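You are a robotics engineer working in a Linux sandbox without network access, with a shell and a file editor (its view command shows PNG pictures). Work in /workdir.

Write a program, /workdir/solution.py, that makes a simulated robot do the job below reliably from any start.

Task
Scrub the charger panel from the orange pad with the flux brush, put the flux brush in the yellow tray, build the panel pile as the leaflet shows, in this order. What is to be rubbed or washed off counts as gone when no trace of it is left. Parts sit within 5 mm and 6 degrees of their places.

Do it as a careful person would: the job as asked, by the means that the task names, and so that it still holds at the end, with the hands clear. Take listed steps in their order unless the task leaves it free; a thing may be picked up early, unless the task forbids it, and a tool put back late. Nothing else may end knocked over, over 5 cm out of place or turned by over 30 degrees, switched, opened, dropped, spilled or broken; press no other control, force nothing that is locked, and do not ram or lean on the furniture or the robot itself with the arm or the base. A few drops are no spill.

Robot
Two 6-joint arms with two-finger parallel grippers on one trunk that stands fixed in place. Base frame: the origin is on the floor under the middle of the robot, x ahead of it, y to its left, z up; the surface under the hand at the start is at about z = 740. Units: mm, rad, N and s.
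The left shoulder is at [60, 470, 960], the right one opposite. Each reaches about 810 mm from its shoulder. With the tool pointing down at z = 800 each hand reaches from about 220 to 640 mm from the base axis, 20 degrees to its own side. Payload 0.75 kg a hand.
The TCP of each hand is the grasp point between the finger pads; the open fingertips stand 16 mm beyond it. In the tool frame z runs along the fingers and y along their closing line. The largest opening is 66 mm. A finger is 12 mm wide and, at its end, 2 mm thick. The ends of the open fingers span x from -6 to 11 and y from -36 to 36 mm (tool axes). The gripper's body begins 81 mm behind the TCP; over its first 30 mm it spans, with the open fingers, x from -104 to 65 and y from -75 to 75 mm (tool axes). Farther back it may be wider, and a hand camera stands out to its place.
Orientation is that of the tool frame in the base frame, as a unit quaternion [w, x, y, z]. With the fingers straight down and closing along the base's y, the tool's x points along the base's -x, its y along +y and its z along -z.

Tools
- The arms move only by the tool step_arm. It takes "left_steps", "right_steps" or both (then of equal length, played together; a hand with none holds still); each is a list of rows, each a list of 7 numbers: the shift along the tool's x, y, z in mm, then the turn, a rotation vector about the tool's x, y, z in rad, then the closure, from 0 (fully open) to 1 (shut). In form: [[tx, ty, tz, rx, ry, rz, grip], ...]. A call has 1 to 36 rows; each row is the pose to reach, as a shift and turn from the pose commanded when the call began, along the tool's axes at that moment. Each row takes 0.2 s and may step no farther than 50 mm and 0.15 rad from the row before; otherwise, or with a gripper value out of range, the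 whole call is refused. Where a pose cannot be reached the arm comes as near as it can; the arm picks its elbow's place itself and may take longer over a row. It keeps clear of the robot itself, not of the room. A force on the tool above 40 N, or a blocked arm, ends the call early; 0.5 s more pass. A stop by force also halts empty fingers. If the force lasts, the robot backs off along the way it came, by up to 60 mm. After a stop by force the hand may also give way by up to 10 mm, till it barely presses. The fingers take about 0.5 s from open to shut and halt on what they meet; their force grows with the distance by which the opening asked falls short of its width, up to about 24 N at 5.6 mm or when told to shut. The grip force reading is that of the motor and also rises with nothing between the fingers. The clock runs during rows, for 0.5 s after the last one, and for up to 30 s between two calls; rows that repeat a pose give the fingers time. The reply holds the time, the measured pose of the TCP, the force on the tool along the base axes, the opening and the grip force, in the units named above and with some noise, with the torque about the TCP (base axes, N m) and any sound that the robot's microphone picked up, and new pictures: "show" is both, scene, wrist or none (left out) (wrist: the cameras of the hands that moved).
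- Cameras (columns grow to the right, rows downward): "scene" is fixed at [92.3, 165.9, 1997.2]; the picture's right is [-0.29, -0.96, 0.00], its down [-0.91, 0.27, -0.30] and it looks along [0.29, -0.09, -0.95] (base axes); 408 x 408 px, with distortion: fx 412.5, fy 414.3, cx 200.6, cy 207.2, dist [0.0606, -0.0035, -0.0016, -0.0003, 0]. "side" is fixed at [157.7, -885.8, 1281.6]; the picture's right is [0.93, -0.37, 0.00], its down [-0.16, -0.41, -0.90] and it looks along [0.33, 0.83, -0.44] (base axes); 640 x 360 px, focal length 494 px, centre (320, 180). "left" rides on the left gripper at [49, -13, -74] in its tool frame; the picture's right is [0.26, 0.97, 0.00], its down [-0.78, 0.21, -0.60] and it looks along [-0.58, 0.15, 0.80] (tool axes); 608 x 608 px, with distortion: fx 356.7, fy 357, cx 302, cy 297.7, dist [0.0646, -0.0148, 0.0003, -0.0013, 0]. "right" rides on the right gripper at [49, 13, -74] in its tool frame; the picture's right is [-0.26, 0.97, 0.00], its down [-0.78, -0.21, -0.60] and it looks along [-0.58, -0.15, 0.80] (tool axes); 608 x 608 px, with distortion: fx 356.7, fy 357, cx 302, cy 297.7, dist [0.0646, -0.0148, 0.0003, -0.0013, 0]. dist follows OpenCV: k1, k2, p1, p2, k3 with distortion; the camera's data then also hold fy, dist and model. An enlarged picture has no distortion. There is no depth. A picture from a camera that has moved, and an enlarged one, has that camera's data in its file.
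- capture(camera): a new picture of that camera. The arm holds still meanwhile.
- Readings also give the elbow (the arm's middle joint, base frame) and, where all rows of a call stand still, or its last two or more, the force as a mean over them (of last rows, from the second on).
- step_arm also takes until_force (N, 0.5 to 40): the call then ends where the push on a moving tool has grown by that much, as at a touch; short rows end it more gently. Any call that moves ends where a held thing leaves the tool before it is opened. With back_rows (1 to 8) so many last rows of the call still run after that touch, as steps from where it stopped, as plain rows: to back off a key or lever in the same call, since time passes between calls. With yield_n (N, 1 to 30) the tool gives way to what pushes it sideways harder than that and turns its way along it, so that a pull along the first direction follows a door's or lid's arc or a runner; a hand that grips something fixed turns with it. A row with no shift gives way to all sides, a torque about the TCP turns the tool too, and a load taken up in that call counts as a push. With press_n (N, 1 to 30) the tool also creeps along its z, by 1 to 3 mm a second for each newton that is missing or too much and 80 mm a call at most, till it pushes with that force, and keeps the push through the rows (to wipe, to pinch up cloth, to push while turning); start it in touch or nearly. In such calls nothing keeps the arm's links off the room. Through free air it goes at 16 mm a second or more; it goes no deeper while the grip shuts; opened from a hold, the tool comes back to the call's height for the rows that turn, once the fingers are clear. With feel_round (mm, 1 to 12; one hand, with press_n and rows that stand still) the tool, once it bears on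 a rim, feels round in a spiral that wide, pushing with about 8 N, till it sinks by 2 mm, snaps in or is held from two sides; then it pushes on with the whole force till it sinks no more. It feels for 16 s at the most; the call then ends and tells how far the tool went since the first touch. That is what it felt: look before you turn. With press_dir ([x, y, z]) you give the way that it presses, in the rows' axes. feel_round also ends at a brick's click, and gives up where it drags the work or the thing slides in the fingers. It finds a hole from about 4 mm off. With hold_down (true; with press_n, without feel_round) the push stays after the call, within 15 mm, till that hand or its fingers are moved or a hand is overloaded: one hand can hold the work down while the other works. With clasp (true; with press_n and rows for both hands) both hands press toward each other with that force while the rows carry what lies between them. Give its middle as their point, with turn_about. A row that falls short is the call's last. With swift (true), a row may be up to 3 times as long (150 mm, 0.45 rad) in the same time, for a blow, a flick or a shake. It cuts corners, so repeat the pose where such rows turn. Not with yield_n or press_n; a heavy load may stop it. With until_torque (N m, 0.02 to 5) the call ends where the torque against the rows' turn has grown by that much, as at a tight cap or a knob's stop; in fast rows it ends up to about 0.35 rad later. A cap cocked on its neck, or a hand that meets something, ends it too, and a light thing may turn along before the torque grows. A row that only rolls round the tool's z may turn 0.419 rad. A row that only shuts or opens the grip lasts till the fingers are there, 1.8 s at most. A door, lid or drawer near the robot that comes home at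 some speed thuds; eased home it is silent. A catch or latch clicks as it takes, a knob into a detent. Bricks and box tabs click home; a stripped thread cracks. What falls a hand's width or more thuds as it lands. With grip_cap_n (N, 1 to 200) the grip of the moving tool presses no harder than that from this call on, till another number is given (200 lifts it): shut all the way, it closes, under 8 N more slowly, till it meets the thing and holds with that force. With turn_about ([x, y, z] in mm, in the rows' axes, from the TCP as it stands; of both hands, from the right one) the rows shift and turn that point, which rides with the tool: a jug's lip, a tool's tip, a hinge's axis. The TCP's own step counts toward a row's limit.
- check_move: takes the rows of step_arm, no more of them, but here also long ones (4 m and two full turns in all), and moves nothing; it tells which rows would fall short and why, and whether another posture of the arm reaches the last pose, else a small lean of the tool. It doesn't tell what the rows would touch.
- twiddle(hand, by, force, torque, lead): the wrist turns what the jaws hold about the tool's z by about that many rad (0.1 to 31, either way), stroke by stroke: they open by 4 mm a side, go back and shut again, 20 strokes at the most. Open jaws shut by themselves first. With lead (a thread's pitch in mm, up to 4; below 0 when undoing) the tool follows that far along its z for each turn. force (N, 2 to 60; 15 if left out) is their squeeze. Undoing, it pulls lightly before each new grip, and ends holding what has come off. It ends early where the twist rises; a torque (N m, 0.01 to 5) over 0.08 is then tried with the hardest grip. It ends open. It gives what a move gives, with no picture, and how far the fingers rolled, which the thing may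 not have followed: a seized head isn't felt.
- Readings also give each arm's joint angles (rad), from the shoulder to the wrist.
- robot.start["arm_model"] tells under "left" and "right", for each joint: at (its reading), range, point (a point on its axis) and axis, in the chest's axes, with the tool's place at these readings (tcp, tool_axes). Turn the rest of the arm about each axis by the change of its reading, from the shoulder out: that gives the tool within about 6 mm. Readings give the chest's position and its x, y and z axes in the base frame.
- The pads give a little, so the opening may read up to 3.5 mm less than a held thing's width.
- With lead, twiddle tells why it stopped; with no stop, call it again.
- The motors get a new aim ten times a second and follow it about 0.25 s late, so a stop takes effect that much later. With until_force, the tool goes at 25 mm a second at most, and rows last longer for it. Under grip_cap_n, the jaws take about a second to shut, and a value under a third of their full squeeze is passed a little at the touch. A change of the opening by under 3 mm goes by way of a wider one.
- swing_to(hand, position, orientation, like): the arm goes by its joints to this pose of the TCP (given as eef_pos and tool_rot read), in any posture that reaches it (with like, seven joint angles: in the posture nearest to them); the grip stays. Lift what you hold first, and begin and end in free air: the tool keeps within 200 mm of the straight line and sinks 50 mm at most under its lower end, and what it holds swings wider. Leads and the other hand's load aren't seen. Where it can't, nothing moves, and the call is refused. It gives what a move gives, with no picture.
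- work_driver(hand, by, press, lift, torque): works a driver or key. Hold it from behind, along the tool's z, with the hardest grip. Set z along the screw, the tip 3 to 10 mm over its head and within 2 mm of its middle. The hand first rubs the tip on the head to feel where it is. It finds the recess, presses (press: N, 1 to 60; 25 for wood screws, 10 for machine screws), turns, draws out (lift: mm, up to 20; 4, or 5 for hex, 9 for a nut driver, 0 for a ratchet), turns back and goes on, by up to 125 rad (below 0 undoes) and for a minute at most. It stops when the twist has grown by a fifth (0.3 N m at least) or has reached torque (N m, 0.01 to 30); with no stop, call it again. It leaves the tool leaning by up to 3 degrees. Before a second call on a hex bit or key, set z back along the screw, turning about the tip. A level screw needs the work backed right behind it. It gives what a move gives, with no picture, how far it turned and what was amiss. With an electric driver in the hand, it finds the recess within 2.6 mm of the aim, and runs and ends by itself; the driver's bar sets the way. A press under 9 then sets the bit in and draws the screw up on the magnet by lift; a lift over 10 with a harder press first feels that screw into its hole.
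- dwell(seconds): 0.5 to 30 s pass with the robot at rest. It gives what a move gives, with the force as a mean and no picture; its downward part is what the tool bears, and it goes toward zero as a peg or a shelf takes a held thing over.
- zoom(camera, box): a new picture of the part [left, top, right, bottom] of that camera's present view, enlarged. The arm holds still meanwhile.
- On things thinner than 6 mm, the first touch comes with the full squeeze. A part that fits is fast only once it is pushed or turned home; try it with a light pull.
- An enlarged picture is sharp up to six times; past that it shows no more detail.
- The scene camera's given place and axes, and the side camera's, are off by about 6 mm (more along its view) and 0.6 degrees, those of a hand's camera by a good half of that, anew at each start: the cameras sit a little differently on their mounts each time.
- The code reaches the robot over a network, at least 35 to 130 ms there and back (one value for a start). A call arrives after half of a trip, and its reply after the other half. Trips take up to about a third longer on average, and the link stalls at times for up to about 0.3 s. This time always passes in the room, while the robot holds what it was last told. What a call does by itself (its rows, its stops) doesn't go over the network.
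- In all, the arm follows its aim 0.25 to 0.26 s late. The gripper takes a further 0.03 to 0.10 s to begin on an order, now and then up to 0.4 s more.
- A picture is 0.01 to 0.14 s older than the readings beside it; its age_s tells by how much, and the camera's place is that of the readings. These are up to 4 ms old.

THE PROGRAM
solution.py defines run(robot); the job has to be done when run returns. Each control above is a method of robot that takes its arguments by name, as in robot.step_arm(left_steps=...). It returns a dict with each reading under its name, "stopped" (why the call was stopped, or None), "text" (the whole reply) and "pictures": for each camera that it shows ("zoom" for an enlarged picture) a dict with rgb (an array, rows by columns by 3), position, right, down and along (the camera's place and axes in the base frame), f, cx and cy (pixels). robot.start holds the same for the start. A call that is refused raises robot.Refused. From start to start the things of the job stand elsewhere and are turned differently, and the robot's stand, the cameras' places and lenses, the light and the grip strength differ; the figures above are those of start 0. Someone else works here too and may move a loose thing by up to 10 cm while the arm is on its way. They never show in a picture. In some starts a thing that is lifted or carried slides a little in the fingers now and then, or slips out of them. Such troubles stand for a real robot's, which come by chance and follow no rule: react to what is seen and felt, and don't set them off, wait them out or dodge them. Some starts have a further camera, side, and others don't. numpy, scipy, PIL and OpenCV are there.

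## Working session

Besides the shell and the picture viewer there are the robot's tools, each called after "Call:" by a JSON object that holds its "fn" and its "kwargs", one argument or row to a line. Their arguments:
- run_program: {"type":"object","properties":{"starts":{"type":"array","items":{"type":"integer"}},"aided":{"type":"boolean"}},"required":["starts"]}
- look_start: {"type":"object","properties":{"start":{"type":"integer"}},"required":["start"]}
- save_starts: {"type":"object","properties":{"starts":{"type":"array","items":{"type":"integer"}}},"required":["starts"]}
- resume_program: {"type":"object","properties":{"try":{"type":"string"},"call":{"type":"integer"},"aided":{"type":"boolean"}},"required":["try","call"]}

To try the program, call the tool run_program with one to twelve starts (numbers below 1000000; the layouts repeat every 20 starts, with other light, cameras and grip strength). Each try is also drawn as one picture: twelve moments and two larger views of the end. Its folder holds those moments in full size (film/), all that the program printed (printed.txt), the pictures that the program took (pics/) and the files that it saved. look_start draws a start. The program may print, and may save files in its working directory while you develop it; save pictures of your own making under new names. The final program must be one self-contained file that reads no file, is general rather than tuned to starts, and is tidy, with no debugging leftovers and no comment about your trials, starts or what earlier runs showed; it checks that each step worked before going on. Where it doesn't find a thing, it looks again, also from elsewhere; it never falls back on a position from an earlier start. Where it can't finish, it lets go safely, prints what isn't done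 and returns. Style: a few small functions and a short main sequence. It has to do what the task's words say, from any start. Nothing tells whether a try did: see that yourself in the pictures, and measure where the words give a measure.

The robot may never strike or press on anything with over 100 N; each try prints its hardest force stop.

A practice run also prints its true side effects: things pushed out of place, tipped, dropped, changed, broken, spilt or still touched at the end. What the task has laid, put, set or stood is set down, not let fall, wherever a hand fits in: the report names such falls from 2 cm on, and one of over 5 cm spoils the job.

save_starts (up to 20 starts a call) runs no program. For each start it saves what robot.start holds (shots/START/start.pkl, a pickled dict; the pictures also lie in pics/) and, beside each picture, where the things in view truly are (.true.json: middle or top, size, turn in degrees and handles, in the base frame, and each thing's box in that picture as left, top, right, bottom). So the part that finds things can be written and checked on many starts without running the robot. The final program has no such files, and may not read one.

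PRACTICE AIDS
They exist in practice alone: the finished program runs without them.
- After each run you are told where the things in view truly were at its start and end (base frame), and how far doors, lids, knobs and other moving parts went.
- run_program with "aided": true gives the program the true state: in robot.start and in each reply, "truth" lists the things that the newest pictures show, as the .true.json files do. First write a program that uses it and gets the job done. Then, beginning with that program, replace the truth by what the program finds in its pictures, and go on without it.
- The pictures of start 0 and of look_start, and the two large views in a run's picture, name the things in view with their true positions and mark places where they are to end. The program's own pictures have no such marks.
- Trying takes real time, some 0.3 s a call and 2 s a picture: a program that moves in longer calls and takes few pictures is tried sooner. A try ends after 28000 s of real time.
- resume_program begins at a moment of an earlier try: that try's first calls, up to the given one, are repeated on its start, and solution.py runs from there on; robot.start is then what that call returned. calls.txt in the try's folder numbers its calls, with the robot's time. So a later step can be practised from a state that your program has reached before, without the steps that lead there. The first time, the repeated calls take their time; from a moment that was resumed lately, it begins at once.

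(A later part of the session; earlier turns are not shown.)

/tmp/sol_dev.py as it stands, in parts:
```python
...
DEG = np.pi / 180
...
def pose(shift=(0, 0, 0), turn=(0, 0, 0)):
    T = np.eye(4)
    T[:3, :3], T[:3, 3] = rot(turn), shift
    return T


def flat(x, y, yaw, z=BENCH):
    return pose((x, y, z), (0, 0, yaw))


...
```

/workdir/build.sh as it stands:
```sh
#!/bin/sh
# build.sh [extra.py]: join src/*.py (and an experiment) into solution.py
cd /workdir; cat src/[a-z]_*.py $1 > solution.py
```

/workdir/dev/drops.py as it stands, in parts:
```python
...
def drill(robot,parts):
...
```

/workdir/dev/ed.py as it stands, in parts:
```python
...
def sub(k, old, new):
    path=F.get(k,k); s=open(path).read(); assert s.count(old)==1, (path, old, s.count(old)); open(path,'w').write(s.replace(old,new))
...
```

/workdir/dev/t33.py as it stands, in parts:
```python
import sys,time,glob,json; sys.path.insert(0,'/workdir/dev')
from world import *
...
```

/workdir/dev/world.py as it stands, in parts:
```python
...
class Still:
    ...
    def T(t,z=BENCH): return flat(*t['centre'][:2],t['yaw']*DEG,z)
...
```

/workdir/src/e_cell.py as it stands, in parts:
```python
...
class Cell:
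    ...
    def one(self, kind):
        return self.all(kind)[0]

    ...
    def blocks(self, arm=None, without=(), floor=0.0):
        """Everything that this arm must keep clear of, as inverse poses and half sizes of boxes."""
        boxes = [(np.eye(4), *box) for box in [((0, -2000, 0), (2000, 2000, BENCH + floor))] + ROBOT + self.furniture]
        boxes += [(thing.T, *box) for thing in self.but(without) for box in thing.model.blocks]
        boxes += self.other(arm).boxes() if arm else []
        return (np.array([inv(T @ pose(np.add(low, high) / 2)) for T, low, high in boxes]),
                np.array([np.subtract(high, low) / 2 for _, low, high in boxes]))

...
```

```bash
cd /workdir && cat src/h_brush.py src/i_pile.py src/j_main.py
```

```text
# ---------------------------------------------------------------- the brush

PATCHES = (-42, 0, 42)
BRISTLES = np.array([57, -31.8, 0])


def head_holds():
    """Holds on the head of the brush from its back, the tool leaning away from the handle."""
    for lean, side in itertools.product(np.array([20, 32, 45]) * DEG, (1, -1)):
        z = rot(-UP * lean) @ (0, -1, 0)
        tips = np.array([60, -11.7, 0]) + z * 8.5 * (1 - 0.35 * np.sin(lean)) / np.cos(lean)
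        yield Hold(axes(tips, z, UP * side) @ pose((-2.5, 0, -16)), 34, (7, 17), lean * 5)


def meeting(cell, brush, grips):
    """The pose in the air at which both arms have most room to come to the brush, each with its (arm, hold)."""
    def space(T):
        least = np.inf
        for arm, hold in grips:
            least = min(least, room(arm, [backed(T @ hold.G, way) for way in (0, 70)], blocks) if least > 0 else least)
        if least < 0:
            return least
        a, b = (arm.balls(inverse(arm.hand, T @ hold.G))[0] for arm, hold in grips)
        apart = np.linalg.norm(a[:, None, :3] - b[:, :3], axis=-1) - a[:, None, 3] - b[:, 3]
        return min(least, apart[-12:].min() / 4, apart[:, -12:].min() / 4)

    blocks = cell.blocks(without=[brush])
    best = max((flat(x, y, yaw * DEG, 900) @ pose(turn=(roll * DEG, 0, 0)) @ pose((-30, 0, 0)) for x in (320, 380, 440)
                for y in (-70, 0, 70) for yaw in range(0, 360, 20) for roll in (30, 45, 60, 120, 135, 150)), key=space)
    if space(best) < 8:
        raise Trouble('the hands cannot meet')
    SAY('brush meeting', twist(best), space(best))
    return best


def by_head(hold):
    return abs(hold.G[2, 1]) > 0.9


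def hand_over(cell, giver, hold):
    """Pass the brush to the other hand, which takes it in this hold. The hand at its neck sees it from the side."""
    brush, taker = giver.held, cell.other(giver)
    giver.travel(meeting(cell, brush, [(giver, giver.hold), (taker, hold)]) @ inv(giver.in_hand), within=4)
    taker.travel(backed(brush.T @ hold.G, 70), opening=hold.opening)
    for way in (45, 25):
        check_hold(cell, giver)
        measure_held(cell, giver, cell.hand_view(giver if by_head(hold) else taker, brush), backed(giver.tool, -10), IN_HAND)
        T = brush.T @ hold.G
        taker.glide(backed(T, way), within=way / 12)
    taker.glide(T, pace=0.2, within=1.5)
    NOTE('brush met', taker, T)
    SNAP(cell, taker)
    grasp(taker, brush, hold)
    taker.in_hand, taker.came_from, giver.held = inv(hold.G), giver.came_from, None
    giver.grip(giver.width + 16)
    giver.glide(backed(giver.tool, 70), pace=0.25)
    giver.park()
    check_hold(cell, taker)
    return taker


def by_the_neck(cell, arm):
    """The arm that holds the brush so that it can be laid down, after handing it back if need be."""
    return hand_over(cell, arm, cell.other(arm).hold) if by_head(arm.hold) else arm


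def brushing(panel, spots, G, heading, roll):
    """Tool poses that stand the brush on spots of the panel, drawn in from its edges as far as the bristles reach out."""
    along = np.abs(panel.T[:2, :2].T @ [np.cos(heading), np.sin(heading)])
    spots = np.subtract(spots, (0, 4)) * (1 - along ** 2 * [0.35, 0.55]) + (0, 4)
    standing = pose(turn=(np.pi / 2 + roll, 0, 0)) @ pose(-BRISTLES)
    return [flat(*apply(panel.T, (*spot, 0))[:2], heading, panel.T[2, 3]) @ standing @ G for spot in spots]


def best_brushing(cell, arm, panel, holds):
    """The hold, and the heading and roll of the brush, that leave the arm most room all over the panel, after their cost."""
    brush, best = cell.one('brush'), (np.inf, None, 0, 0)
    blocks, body = cell.blocks(arm, [brush, panel]), brush.shell()[brush.shell()[:, 1] > -20]
    spots = [(x, y) for x in np.linspace(-64, 64, 5) for y in (-26, 4, 33)]
    for roll, hold, heading in itertools.product(np.array([0, 10, -10]) * DEG, holds, np.arange(0, 360, 10) * DEG):
        poses, cost = brushing(panel, spots, hold.G, heading, roll), hold.cost + abs(roll) * 50
        gap = room(arm, poses + [raised(poses[7], 30)], blocks, opening=12, load=apply(inv(hold.G), body)) if cost < best[0] else 0
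        cost += 2 * max(16 - gap, 0)
        best = (cost, hold, heading, roll) if gap > 5 and cost < best[0] else best
    return best


def tray_places(cell, up):
    """The two ways round in which the brush can lie in the middle of the tray."""
    return [cell.one('tray').T @ flat(0, 0, turn * DEG, TRAY) @ RESTING['brush'][not up] for turn in (90, -90)]


def tray_costs(cell):
    brush = cell.one('brush')
    return np.min([hold_costs(cell, brush, T) for T in tray_places(cell, brush.T[2, 2] > 0)], axis=0)


def take_brush(cell, target):
    """Take the brush in the hold that suits the target's costs, after laying it elsewhere if that helps."""
    brush = cell.one('brush')
    cost = best_hold(cell, brush, hold_costs(cell, brush, brush.T) + target)[0]
    if cost > target.min() + 25 and (plan := plan_hop(cell, brush, target)) and plan[0] + 10 < cost:
        SAY('brush hop', cost, plan[0], plan[1].hand, twist(plan[3]))
        move(cell, brush, *plan[1:])
    cost, arm, hold = best_hold(cell, brush, hold_costs(cell, brush, brush.T) + target)
    if cost == np.inf:
        raise Trouble('no way to take the brush')
    SAY('brush', cost, arm.hand, hold.cost)
    take(cell, arm, brush, hold)
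    return arm


def touch(arm, T):
    """Lower the bristles till they hold the hand back; how far below T to aim for a light pressure."""
    arm.glide(raised(T, 10), pace=0.3, within=1.5)
    for depth in range(-1, 14, 2):
        arm.glide(raised(T, -depth), pace=0.12)
        NOTE(f'touch {depth}', arm, raised(T, -depth))
        if arm.tool[2, 3] - T[2, 3] + depth > 2.7:
            return T[2, 3] - arm.tool[2, 3] + 3
    raise Trouble('the bristles do not reach the panel')


def scrub_patches(cell, arm, panel, patches, depth):
    """Rub each patch to and fro, across the panel and along it. Pressing at least as deep as before
    sets the brush straight if it has turned in the fingers; returns that depth."""
    cost, _, *stance = best_brushing(cell, arm, panel, [arm.hold])
    if cost == np.inf:
        raise Trouble('no way to bring the brush to the panel')
    SAY('patch', patches, cost, np.array(stance) / DEG)
    across = [(-18, -26), (-18, 33), (0, 33), (0, -26), (18, -26), (18, 33)]
    along = [(22, 28), (-22, 28), (-22, 12), (22, 12), (22, -4), (-22, -4), (-22, -20), (22, -20)]
    for middle in patches:
        centre, *corners = brushing(panel, np.add([(0, 4)] + (across + along) * 2 + [(0, 4)], (middle, 0)), arm.hold.G, *stance)
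        arm.travel(raised(centre, 30))
        check_below(cell, arm, panel.T[:3, 3], ['panel'])
        check_hold(cell, arm)
        depth = max(touch(arm, centre), depth - 0.3)
        SNAP(cell, arm)
        arm.glide(raised(centre, -depth), *[raised(T, -depth) for T in corners], pace=0.35)
        NOTE('scrubbed', arm, raised(centre, -depth))
        arm.glide(raised(centre, 30))
    arm.park()
    check_hold(cell, arm)
    return depth


def dirty_patches(cell, panel, limit):
    """Where one of the panel's four like boards is browner than the cleanest of them. The pad shows through slots and edges."""
    view = cell.close_up([panel])
    if not follow_up(cell, [panel], view=view):
        raise Trouble('the panel is not where it was')
    along = np.arange(-79.75, 80, 0.5)
    boards = view.colours(apply(panel.T, grid(along, np.arange(-31.75, 38, 0.5), 0))).reshape(4, 80, -1, 3)
    plain = (boards[..., 1].min(0) > 0.6 * np.median(boards[..., 1])) & (boards.max((0, 3)) < 250)
    plain[:5] = plain[-5:] = plain[:34, 121:] = False
    smooth = np.array([cv2.GaussianBlur(board * plain[..., None], (0, 0), 5) for board in boards]) + 3
    tints = smooth[..., :2] / smooth[..., 2:]
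    haze = (((tints - tints.min(0)) * [1, 3]).min(-1) * (cv2.GaussianBlur(np.float32(plain), (0, 0), 5) > 0.4)).reshape(len(along), -1)[:, 4:-6]
    SAY('haze', np.array([haze[np.abs(along - middle) < 28].max() for middle in PATCHES]) * 100)
    return [middle for middle in PATCHES if haze[np.abs(along - middle) < 28].max() > limit]


def scrub(cell):
    """One hand picks the brush up and passes it to the other, which can hold it upright. That hand scrubs
    till no flux is seen, and then once more all over for what is too faint to see."""
    pad = cell.one('pad')
    panel = min([p for p in cell.all('panel') if p.T[2, 2] < 0], key=lambda p: distance(p.T, pad.T))
    plans = [best_brushing(cell, cell.other(giver), panel, head_holds()) for giver in cell.arms]
    over_head = [np.inf if hold.G[0, 2] < -0.15 else 0 for hold in holds(cell.one('brush'))]
    giver = take_brush(cell, np.minimum(tray_costs(cell), 40) + [[plan[0]] for plan in plans] + over_head)
    arm, dirty, depth = hand_over(cell, giver, plans[cell.arms.index(giver)][1]), PATCHES, -np.inf
    for limit in (0.045, 0.06, 0.075):
        depth = scrub_patches(cell, arm, panel, dirty, depth)
        dirty = dirty_patches(cell, panel, limit)
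        if not dirty:
            return scrub_patches(cell, arm, panel, PATCHES[::-1], depth)
    raise Trouble('flux is left on the panel')


def put_brush_away(cell):
    brush, tray = cell.one('brush'), cell.one('tray')
    for _ in range(3):
        if not cell.busy_arm() and in_tray(brush, tray):
            return
        arm = by_the_neck(cell, cell.busy_arm()) if cell.busy_arm() else take_brush(cell, tray_costs(cell))
        blocks, G = cell.blocks(arm, [brush]), arm.hold.G
        places = [T for T in tray_places(cell, G[2, 2] < 0) if room(arm, [raised(T @ G, 35), T @ G], blocks, opening=20, skip=3) > 3]
        goal = (places + [arm.came_from])[0]
        carry(cell, arm, goal)
        set_down(cell, arm, goal, 2.5)
        arm.park()
        view = cell.close_up([tray, brush])
        if not (follow_up(cell, [tray], view=view) and follow_up(cell, [brush], view=view)):
            raise Trouble('the brush does not lie where it was put')
    raise Trouble('the brush does not lie in the tray')


def in_tray(brush, tray):
    return np.all(np.abs(apply(inv(tray.T) @ brush.T, brush.model.marks)) < (49, 117, 26))


# ---------------------------------------------------------------- the pile

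def leaflet():
    """The parts of the pile from the bottom up, each with its pose in the carrier; the panels keep 1 mm farther out, clear of each other."""
    floor = FLOOR
    for sheet in ('separator', 'separator', 'cover'):
        yield 'panel', pose((0, 46, floor))
        yield 'panel', pose((0, -46, floor))
        yield sheet, pose((0, 0, floor + LAYER + THICK[sheet] / 2))
        floor += LAYER + THICK[sheet]


def next_place(cell, further=0):
    """The kind of the pile's next part, or of a later one, and its pose."""
    kind, local = list(leaflet())[len(cell.pile) + further]
    return kind, cell.one('carrier').T @ local


def plan_turning(cell, panel, target):
    """The best way to turn a panel over onto a free spot, if possible one from which it can go on to the target."""
    options, plans = lift_options(cell, panel)[:24], []
    for spot in itertools.islice(free_spots(cell, panel), 250 if options else 0):
        onward = None
        for cost, arm, pinch, lift in options:
            more, tilt, steep = best_laying(cell, arm, pinch, spot, cell.blocks(arm, [panel]), 30 * DEG)
            if more < np.inf:
                onward = onward or min(best_hold(cell, panel, hold_costs(cell, panel, spot) + target)[0], 80)
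                plans.append((cost + more + onward, onward < 80, arm, pinch, lift, spot, tilt, steep))
        if sum(plan[1] for plan in plans) > 12:
            break
    return min(plans, key=lambda plan: plan[0])[2:] if plans else None


def turn_over(cell, panel, arm, pinch, lift, spot, tilt, steep):
    SAY('turn', arm.hand, pinch, lift / DEG, twist(spot), tilt / DEG, steep / DEG)
    lift_by_edge(cell, arm, panel, pinch, lift)
    lay(cell, arm, pinch, spot, tilt, steep)
    arm.park()
    if not follow_up(cell, [panel]):
        raise Trouble('the panel does not lie where it was laid')


def hooks(carrier):
    """Ways to hook the shut fingers into a corner post, as (tool pose, outward direction, lean)."""
    for corner, lean, side in itertools.product(rect(0, 0, 162, 148), np.array([0, 10, 20]) * DEG, (1, -1)):
        way = carrier.T[:3, :2] @ corner / np.linalg.norm(corner)
        yield axes(apply(carrier.T, (*corner, 72)), -UP - way * np.tan(lean), way * side) @ pose((-2.5, 0, 4)), way, lean


def pull_nearer(cell, carrier):
    """Draw the carrier about 3 cm toward a shoulder, if possible where nothing lies in its way."""
    load, plans = [thing for thing in cell.all('carrier', *RESTING) if in_carrier(cell, thing)], []
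    back, half = cell.blocks(without=load)
    for arm, (T, way, lean) in itertools.product(cell.arms, hooks(carrier)):
        pulled = apply(carrier.T, carrier.shell(12)) + 40 * way
        gap = min(room(arm, [raised(T, 40), raised(T, 20), T], cell.blocks(arm), opening=0),
                  room(arm, [T, pose(52 * way) @ T], cell.blocks(arm, load), opening=0))
        cost = np.linalg.norm(pulled.mean(0) - links(arm.hand, arm.q)[0]) + lean * 30 + 2 * max(8 - gap, 0)
        if gap > 1.5:
            plans.append((cost + 50 * (gaps(level(pulled, 0)[None], (back[1:], half[1:]))[0] < 3), arm, T, way))
    if not plans:
        raise Trouble('the carrier is out of reach')
    _, arm, T, way = min(plans, key=lambda plan: plan[0])
    SAY('pull', arm.hand, twist(T), way)
    arm.travel(raised(T, 45), within=2, opening=0)
    check_below(cell, arm, carrier.T[:3, 3])
    arm.glide(T, pace=0.25)
    NOTE('hooked', arm, T)
    arm.glide(pose(52 * way) @ T, pace=0.12)
    NOTE('pulled', arm, pose(52 * way) @ T)
    shift(load, pose(25 * way))
    arm.glide(pose(32 * way) @ T, pose(32 * way) @ raised(T, 45), pace=0.25)
    arm.park()
    refresh(cell)


def choose(cell, loose, goals):
    """The next thing to do to fill one of the places with a loose panel, as (function, panel, further arguments).
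    First comes a panel that lies on others or off its place in the carrier, last the scrubbed one."""
    def nearest(panel):
        return min(goals, key=lambda goal: distance(panel.T, goal))

    astray = [p for p in loose if in_carrier(cell, p) or p.fallen]
    astray = sorted(astray, key=lambda p: 10 * apply(p.T, p.shell())[:, 2].max() + distance(p.T, nearest(p)))[-1:]
    goal = nearest(astray[0]) if astray else goals[0]
    across = raised(goal, 20) @ pose((0, -2 * apply(inv(cell.one('carrier').T), goal[:3, 3])[1], 0))
    face_up, plans = [panel for panel in astray or loose if panel.T[2, 2] > 0], []
    hiding = hiding_costs(cell, loose[0], goal)
    for panel in face_up:
        start = hold_costs(cell, panel, panel.T)
        cost, arm, hold = best_hold(cell, panel, start + hold_costs(cell, panel, goal) + hiding)
        plans.append((cost + 15 * np.isfinite(start + hold_costs(cell, panel, across)).any(), panel, arm, hold, goal))
    if plans and min(plan[0] for plan in plans) < np.inf:
        return move, *min(plans, key=lambda plan: plan[0])[1:]
    target = hold_costs(cell, (astray or loose)[0], goal) + hiding
    if np.isinf(target).all() and goal[0, 3] > 560:
        return pull_nearer, cell.one('carrier')
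    for panel in face_up:
        if plan := plan_hop(cell, panel, target):
            return move, panel, *plan[1:]
    for panel in sorted([panel for panel in astray or loose if panel not in face_up], key=lambda p: -distance(p.T, cell.one('pad').T)):
        if plan := plan_turning(cell, panel, target):
            return turn_over, panel, *plan
    raise Trouble('no way to bring a panel to the carrier')


def in_carrier(cell, thing):
    return distance(thing.T, cell.one('carrier').T) < 130


def in_place(thing, goal, within):
    offs = [twist(inv(T) @ thing.T) for T in ([goal] if thing.kind == 'panel' else sheet_goals(goal))]
    return any(np.linalg.norm(off[:3]) < within and np.linalg.norm(off[3:]) < 2 * DEG for off in offs)


def lies_well(panel, goal, slack):
    """Whether a panel lies in its place and in its own half of the carrier."""
    return in_place(panel, goal, 2.9 + slack) and np.abs(apply(inv(goal) @ panel.T, panel.shell())[:, 1]).max() < 46.1 + slack


def look_into_carrier(cell):
    """See from above where the carrier is, and the parts on top of the pile."""
    carrier = cell.one('carrier')
    view = cell.close_up([carrier])
    for things in [[carrier] + cell.pile] + [[part] for part in cell.but(cell.pile) if part.kind in RESTING and in_carrier(cell, part)]:
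        if not follow_up(cell, things, view):
            raise Trouble(f'the {things[0].kind} is not where it was')
        SAY('off', things[0].kind, twist(inv(carrier.T) @ things[0].T) / spread(1, 1))
    TRUE(cell)


def add_panels(cell):
    """Lay two panels side by side; one that lies off its place is taken up and laid again."""
    for turn in range(10):
        loose, places = [panel for panel in cell.all('panel') if panel not in cell.pile], [next_place(cell, k)[1] for k in (0, 1)]
        laid = [next((panel for panel in loose if lies_well(panel, T, min(turn, 6) / 10)), None) for T in places]
        if all(laid):
            return cell.pile.extend(laid)
        action, thing, *arguments = choose(cell, [p for p in loose if p not in laid], [T for T, p in zip(places, laid) if not p])
        SAY('next', action.__name__, twist(thing.T).round(1), [a.hand if isinstance(a, Arm) else round(a.cost) if isinstance(a, Hold) else '' for a in arguments])
        action(cell, thing, *arguments)
        look_into_carrier(cell)
    raise Trouble('the panels do not lie in their places')


def add_sheet(cell):
    kind, goal = next_place(cell)
    sheet = min([sheet for sheet in cell.all(kind) if sheet not in cell.pile], key=lambda sheet: distance(sheet.T, goal))
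    if not in_carrier(cell, sheet):
        move_sheet(cell, sheet, goal)
    look_into_carrier(cell)
    if not in_place(sheet, next_place(cell)[1], 4.5):
        raise Trouble(f'the {kind} does not lie in its place')
    cell.pile.append(sheet)


# ---------------------------------------------------------------- the job

def prepare(cell):
    for arm in cell.arms:
        stow(arm)
    calibrate(cell, survey(cell))


def last_look(cell):
    refresh(cell)
    put_brush_away(cell)


def forget(arm):
    """What has slipped out of the fingers is first looked for where it was taken."""
    if arm.held:
        arm.held.T, arm.held.fallen, arm.held = arm.came_from, True, None


def withdraw(cell, arm):
    """Take the hand out of its work and out of the picture, with whatever it still holds well."""
    if np.abs(arm.q - PARKED).max() < 0.15:
        return
    if holding(arm):
        way = [raised(arm.tool, height) for height in (60, 30)]
    else:
        forget(arm)
        arm.grip(min(WIDE, max(arm.opening, arm.reading('grip_width') + 8)))
        way = [backed(arm.tool, length) for length in (35, 20)]
    for T in [T for T in way if inverse(arm.hand, T, SLACK) is not None][:1]:
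        arm.glide(T, pace=0.2)
    arm.park()


def put_down(cell, arm):
    """Set what the hand holds back where it came from; lay a pinched plate flat in the next best place."""
    if isinstance(arm.hold, Hold):
        arm = by_the_neck(cell, arm) if arm.held.kind == 'brush' else arm
        carry(cell, arm, arm.came_from)
        return set_down(cell, arm, arm.came_from)
    is_panel, blocks = arm.held.kind == 'panel', cell.blocks(arm, [arm.held])
    for goal in free_spots(cell, arm.held) if is_panel else sheet_goals(next_place(cell)[1]):
        cost, tilt, steep = best_laying(cell, arm, arm.hold, goal, blocks, (30 if is_panel else 22) * DEG)
        if cost < np.inf:
            return lay(cell, arm, arm.hold, goal, tilt, steep)
    raise Trouble(f'no place to lay the {arm.held.kind} down')


def recover(cell):
    """Look at everything anew, and end with empty hands out of the way."""
    for arm in sorted(cell.arms, key=holding):
        withdraw(cell, arm)
    try:
        if cell.calibrated:
            refresh(cell)
    finally:
        for arm in cell.arms:
            if holding(arm):
                put_down(cell, arm)
            forget(arm)
        for arm in cell.arms:
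            arm.park()


def persist(cell, step, tries=5):
    """Do a step, and begin it again after a trouble; tells whether it got done."""
    for attempt in range(tries + 1):
        try:
            if attempt:
                recover(cell)
            if attempt < tries:
                step(cell)
                return True
        except Trouble as trouble:
            print(f'Trouble: {trouble}.')
    return False


def run(robot):
    cell = Cell(robot)
    steps = [(prepare, 'finding the things'), (scrub, 'scrubbing the panel'), (put_brush_away, 'putting the brush in the tray')]
    for layer, sheet in (('lowest', 'first separator'), ('middle', 'second separator'), ('top', 'cover')):
        steps += [(add_panels, f'laying the {layer} panels'), (add_sheet, f'laying the {sheet}')]
    steps.append((last_look, 'checking that all has stayed in its place'))
    for number, (step, _) in enumerate(steps):
        STEP(cell, number)
        if not persist(cell, step):
            return print('Not done:', '; '.join(name for _, name in steps[number:]))
    print('The panel is scrubbed, the brush lies in the tray and the pile is built.')
```

```bash
cd /workdir/dev && cat t17.py && cat ed.py && cat brief.sh && python - <<'E'
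import sys
sys.path.insert(0,'/workdir/dev')
from ed import *
sub('h',"""    blocks = cell.blocks(without=[brush])
    best = max((flat(x, y, yaw * DEG, 900) @ pose(turn=(roll * DEG, 0, 0)) @ pose((-30, 0, 0)) for x in (320, 380, 440)
""","""    blocks, front = cell.blocks(without=[brush]), max(320, cell.one('pad').T[0, 3] + 40)
    best = max((flat(front + x, y, yaw * DEG, 900) @ pose(turn=(roll * DEG, 0, 0)) @ pose((-30, 0, 0)) for x in (0, 50, 100)
""")
E
```

```text
from world import *
import time
def dry(n):
    c=world(n); t0=time.time(); out=[]
    panel=[p for p in c.all('panel') if p.T[2,2]<0][0]; brush=c.one('brush')
    S.SAY=lambda *a: out.append(' '.join(str(np.round(x,1)) if not isinstance(x,str) else x for x in a))
    def fake_move(cell,thing,arm,hold,T): out.append('HOP'); thing.T=T
    def fake_take(cell,arm,thing,hold): arm.hold=hold
    S.take=fake_take; S.move=fake_move
    plans=[best_brushing(c,c.other(g),panel,head_holds()) for g in c.arms]
    out.append(str([(round(p[0],1),p[1] and round(p[1].cost/5/DEG),p[1] and round(p[1].G[2,1]),round(p[2]/DEG),round(p[3]/DEG)) for p in plans]).replace('np.float64',''))
    out.append(f'[{time.time()-t0:.0f}s]')
    try:
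        giver=take_brush(c,np.minimum(tray_costs(c),40)+[[p[0]] for p in plans]+[np.inf if hold.G[0, 2] < -0.15 else 0 for hold in holds(brush)]); taker=c.other(giver); _,hold,*stance=plans[c.arms.index(giver)]
        M=meeting(c,brush,[(giver,giver.hold),(taker,hold)])
        out.append(f'[{time.time()-t0:.0f}s]')
        set_q(c,giver,inverse(giver.hand,raised(brush.T@giver.hold.G,35))); giver.held=brush; giver.in_hand=inv(giver.hold.G); giver.opening=0
        qg=inverse(giver.hand,M@giver.hold.G); out.append(f'r{len(giver.route(qg))}'); set_q(c,giver,qg); brush.T=M
        taker.opening=34
        qt=inverse(taker.hand,backed(M@hold.G,70)); out.append(f'r{len(taker.route(qt))}')
        qt=inverse(taker.hand,M@hold.G); out.append(f'gap{taker.clearance(qt,c.blocks(taker,[brush]))[0]:.0f}'); set_q(c,taker,qt)
        out.append(f'{qg.round(1)} {qt.round(1)}')
        giver.held=None; taker.held=brush; taker.in_hand=inv(hold.G); taker.opening=0; giver.opening=27
        set_q(c,giver,inverse(giver.hand,backed(M@giver.hold.G,70))); out.append(f'r{len(giver.route(PARKED))}'); set_q(c,giver,PARKED)
        out.append(f'r{len(taker.route(inverse(taker.hand,raised(brushing(panel,[(-42,4)],hold.G,*stance)[0],30))))}')
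    except Trouble as e: out.append(str(e).upper())
    print(n,' '.join(out),f'{time.time()-t0:.0f}s',flush=True)
for n in sys.argv[1:]: dry(int(n))
import os
os.chdir('/workdir/src')
F={k[0]:k for k in os.listdir('.') if k.endswith('.py')}
def sub(k, old, new):
    path=F.get(k,k); s=open(path).read(); assert s.count(old)==1, (path, old, s.count(old)); open(path,'w').write(s.replace(old,new))
def cut(k, start, end, new):
    path=F.get(k,k); s=open(path).read(); i=s.index(start); j=s.index(end,i+1) if end else len(s); open(path,'w').write(s[:i]+new+s[j:])
#!/bin/sh
# brief.sh RUN: the main lines of a try
grep -E "^(=====|Trouble|Not done|The panel|haze|off |brush|patch|turn|next|SOUND|left Pinch|right Pinch|Traceback|[A-Za-z]*Error)" /workdir/runs/$1/printed.txt | sed 's/np.float64//g; s/np.int64//g; s/99999999*/9/g; s/00000000*[0-9]*//g; s/  */ /g' | cut -c1-${2:-130}
```

```bash
cd /workdir && ./build.sh dev/debug.py && cd dev && (timeout 550 python t17.py 0 1 2 3 4 5 6 7 8 9 > /tmp/a.txt 2>&1 & timeout 550 python t17.py 10 11 12 13 14 15 16 17 18 19 > /tmp/b.txt 2>&1; wait); cat /tmp/a.txt /tmp/b.txt | sed 's/  */ /g' | cut -c1-260
```

```text
bench end 517.0243669192362 95.0
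0 [((2.8), 32, 1, 270, 0), ((1.7), 20, 1, 70, 0)] [0s] brush 1.7 right 0.0 brush meeting [406. -89.3 900. 1. 0.4 0.6] 17.9 [1s] r84 r158 gap15 [0.5 0.8 1.2 1. 1.5 0.1] [ 0.8 0.8 0.9 0.5 0.9 -1.9] r185 r17 1s
1 [((2.3), 20, 1, 250, 0), ((1.7), 20, 1, 60, 0)] [0s] brush 1.7 right 0.0 brush meeting [387. -89.3 900. 1. 0.4 0.6] 21.5 [1s] r81 r153 gap15 [0.5 0.7 1.3 1. 1.5 0.1] [ 0.8 0.8 1. 0.5 0.9 -1.9] r176 r13 1s
2 [((1.7), 20, 1, 260, 0), ((1.7), 20, 1, 70, 0)] [0s] brush 1.7 right 0.0 brush meeting [303. -89.3 900. 1. 0.4 0.6] 25.3 [1s] r77 r134 gap15 [ 0.6 0.5 1.7 1.1 1.3 -0. ] [ 1. 0.6 1.4 0.5 0.7 -1.9] r135 r38 1s
3 [((1.7), 20, 1, 260, 0), ((9.6), 45, -1, 90, 0)] [1s] brush 9.6 right 0.0 brush meeting [402. -89.3 900. 0.5 0.2 0.7] 22.6 [1s] r81 r161 gap19 [0.6 0.6 1.2 0.5 1.4 0.4] [0.7 0.9 1.1 1.4 1. 0.1] r140 r53 1s
4 [((10.5), 20, 1, 270, -10), ((15.3), 20, 1, 100, 10)] [5s] brush 23.7 right 1.4 brush meeting [297. -89.3 900. 1. 0.4 0.6] 25.5 [6s] r103 r133 gap12 [ 0.6 0.6 1.6 1.1 1.5 -0. ] [ 1. 0.6 1.4 0.5 0.7 -1.9] r157 r22 6s
5 [((2.8), 32, 1, 270, 0), ((1.7), 20, 1, 70, 0)] [0s] brush 1.7 right 0.0 brush meeting [307. -89.3 900. 1. 0.4 0.6] 25.2 [1s] r72 r135 gap15 [ 0.6 0.6 1.7 1.1 1.3 -0. ] [ 1. 0.6 1.4 0.5 0.7 -1.9] r136 r25 1s
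6 [((2.8), 32, 1, 270, 0), ((1.7), 20, 1, 90, 0)] [1s] brush 1.7 right 0.0 brush meeting [406. -89.3 900. 1. 0.4 0.6] 17.9 [1s] r84 r158 gap15 [0.5 0.8 1.2 1. 1.5 0.1] [ 0.8 0.8 0.9 0.5 0.9 -1.9] r185 r27 1s
7 [((5.5), 20, 1, 270, 0), ((10.5), 20, 1, 80, -10)] [2s] brush 10.5 right 0.0 brush meeting [405. -89.3 900. 1. 0.4 0.6] 18.1 [2s] r90 r157 gap15 [0.5 0.8 1.2 1. 1.5 0.1] [ 0.8 0.8 0.9 0.5 0.9 -1.9] r184 r28 2s
8 [((4.7), 45, 1, 270, 0), ((1.7), 20, 1, 40, 0)] [1s] brush 1.7 right 0.0 brush meeting [349. -89.3 900. 1. 0.4 0.6] 24.4 [1s] r71 r144 gap15 [0.5 0.6 1.5 1. 1.4 0. ] [ 0.9 0.7 1.2 0.5 0.8 -1.9] r162 r16 1s
9 [((1.7), 20, 1, 250, 0), ((1.7), 20, 1, 70, 0)] [0s] brush 3.1 right 1.4 brush meeting [317. -89.3 900. 1. 0.4 0.6] 25.0 [1s] r92 r137 gap12 [0.6 0.7 1.5 1.1 1.5 0. ] [ 0.9 0.6 1.3 0.5 0.7 -1.9] r163 r17 1s
bench end 524.1522120763302 86.00000000000006
10 [((2.3), 20, 1, 250, 0), ((3.1), 20, 1, 100, 0)] [1s] brush 3.1 right 0.0 brush meeting [367. -89.3 900. 1. 0.4 0.6] 24.2 [1s] r86 r148 gap15 [0.5 0.7 1.4 1. 1.5 0.1] [ 0.9 0.7 1.1 0.5 0.8 -1.9] r168 r41 1s
11 [((1.7), 20, 1, 260, 0), ((11.1), 45, 1, 100, 0)] [0s] brush 11.1 right 0.0 brush meeting [413. -19.3 900. 1. 0.4 0.6] 10.8 [1s] r124 r179 gap18 [0.6 1. 0.8 1. 1.5 0.3] [ 0.6 0.9 1. 1. 1.3 -2.4] r175 r42 1s
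12 [((23.1), 45, 1, 260, 0), ((1.7), 20, 1, 30, 0)] [1s] brush 1.7 right 0.0 brush meeting [363. -89.3 900. 1. 0.4 0.6] 24.2 [1s] r57 r147 gap15 [0.5 0.7 1.4 1. 1.4 0. ] [ 0.9 0.7 1.1 0.5 0.8 -1.9] r166 r22 1s
13 [((1.7), 20, 1, 270, 0), ((1.7), 20, 1, 70, 0)] [0s] brush 1.7 right 0.0 brush meeting [297. -89.3 900. 1. 0.4 0.6] 25.5 [1s] r85 r133 gap15 [ 0.6 0.5 1.7 1.1 1.3 -0. ] [ 1. 0.6 1.4 0.5 0.7 -1.9] r134 r25 1s
14 [((1.7), 20, 1, 250, 0), ((1.7), 20, 1, 50, 0)] [0s] brush 1.7 right 0.0 brush meeting [340. -89.3 900. 1. 0.4 0.6] 24.5 [1s] r76 r142 gap15 [0.5 0.6 1.5 1.1 1.4 0. ] [ 0.9 0.7 1.2 0.5 0.8 -1.9] r159 r23 1s
15 [((5.4), 32, 1, 270, 0), ((1.7), 20, 1, 90, 0)] [1s] brush 1.7 right 0.0 brush meeting [322. -89.3 900. 1. 0.4 0.6] 24.9 [1s] r75 r138 gap15 [ 0.6 0.6 1.6 1.1 1.4 -0. ] [ 0.9 0.6 1.3 0.5 0.7 -1.9] r153 r51 1s
16 [((1.7), 20, 1, 260, 0), ((1.7), 20, 1, 50, 0)] [0s] brush 1.7 right 0.0 brush meeting [338. -89.3 900. 1. 0.4 0.6] 24.6 [1s] r66 r141 gap15 [0.5 0.6 1.5 1.1 1.4 0. ] [ 0.9 0.7 1.2 0.5 0.8 -1.9] r158 r13 1s
17 [((8.1), 32, 1, 270, 0), ((1.7), 20, 1, 60, 0)] [1s] brush 1.7 right 0.0 brush meeting [314. -89.3 900. 1. 0.4 0.6] 25.1 [1s] r70 r136 gap15 [ 0.6 0.6 1.6 1.1 1.4 -0. ] [ 0.9 0.6 1.3 0.5 0.7 -1.9] r138 r39 1s
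18 [((1.7), 20, 1, 260, 0), ((1.7), 20, 1, 60, 0)] [0s] brush 1.7 right 0.0 brush meeting [381. -89.3 900. 1. 0.4 0.6] 22.5 [1s] r87 r151 gap15 [0.5 0.7 1.3 1. 1.5 0.1] [ 0.8 0.8 1. 0.5 0.9 -1.9] r173 r14 1s
19 [((1.7), 20, 1, 270, 0), ((1.7), 20, 1, 100, 0)] [1s] brush 1.7 right 0.0 brush meeting [305. -89.3 900. 1. 0.4 0.6] 25.3 [1s] r93 r134 gap15 [ 0.6 0.5 1.7 1.1 1.3 -0. ] [ 1. 0.6 1.4 0.5 0.7 -1.9] r136 r38 1s
```

```bash
cd /workdir/dev && python - <<'E'
import sys
sys.path.insert(0,'/workdir/dev')
from ed import *
sub('h',"max(320, cell.one('pad').T[0, 3] + 40)","np.clip(cell.one('pad').T[0, 3] + 40, 320, 405)")
E
cd /workdir && cat > /tmp/x.py <<'E'
KINDS,CHANCE,SPAN=('panel',),0.55,(0.15,0.95)
def run(robot): drill(robot,[([prepare]+[add_panels,add_sheet]*3,7)])
E
cat dev/debug.py dev/drops.py /tmp/x.py > /tmp/y.py; ./build.sh /tmp/y.py; python -c "import ast;ast.parse(open('solution.py').read())"
```

```text
(no output)
```

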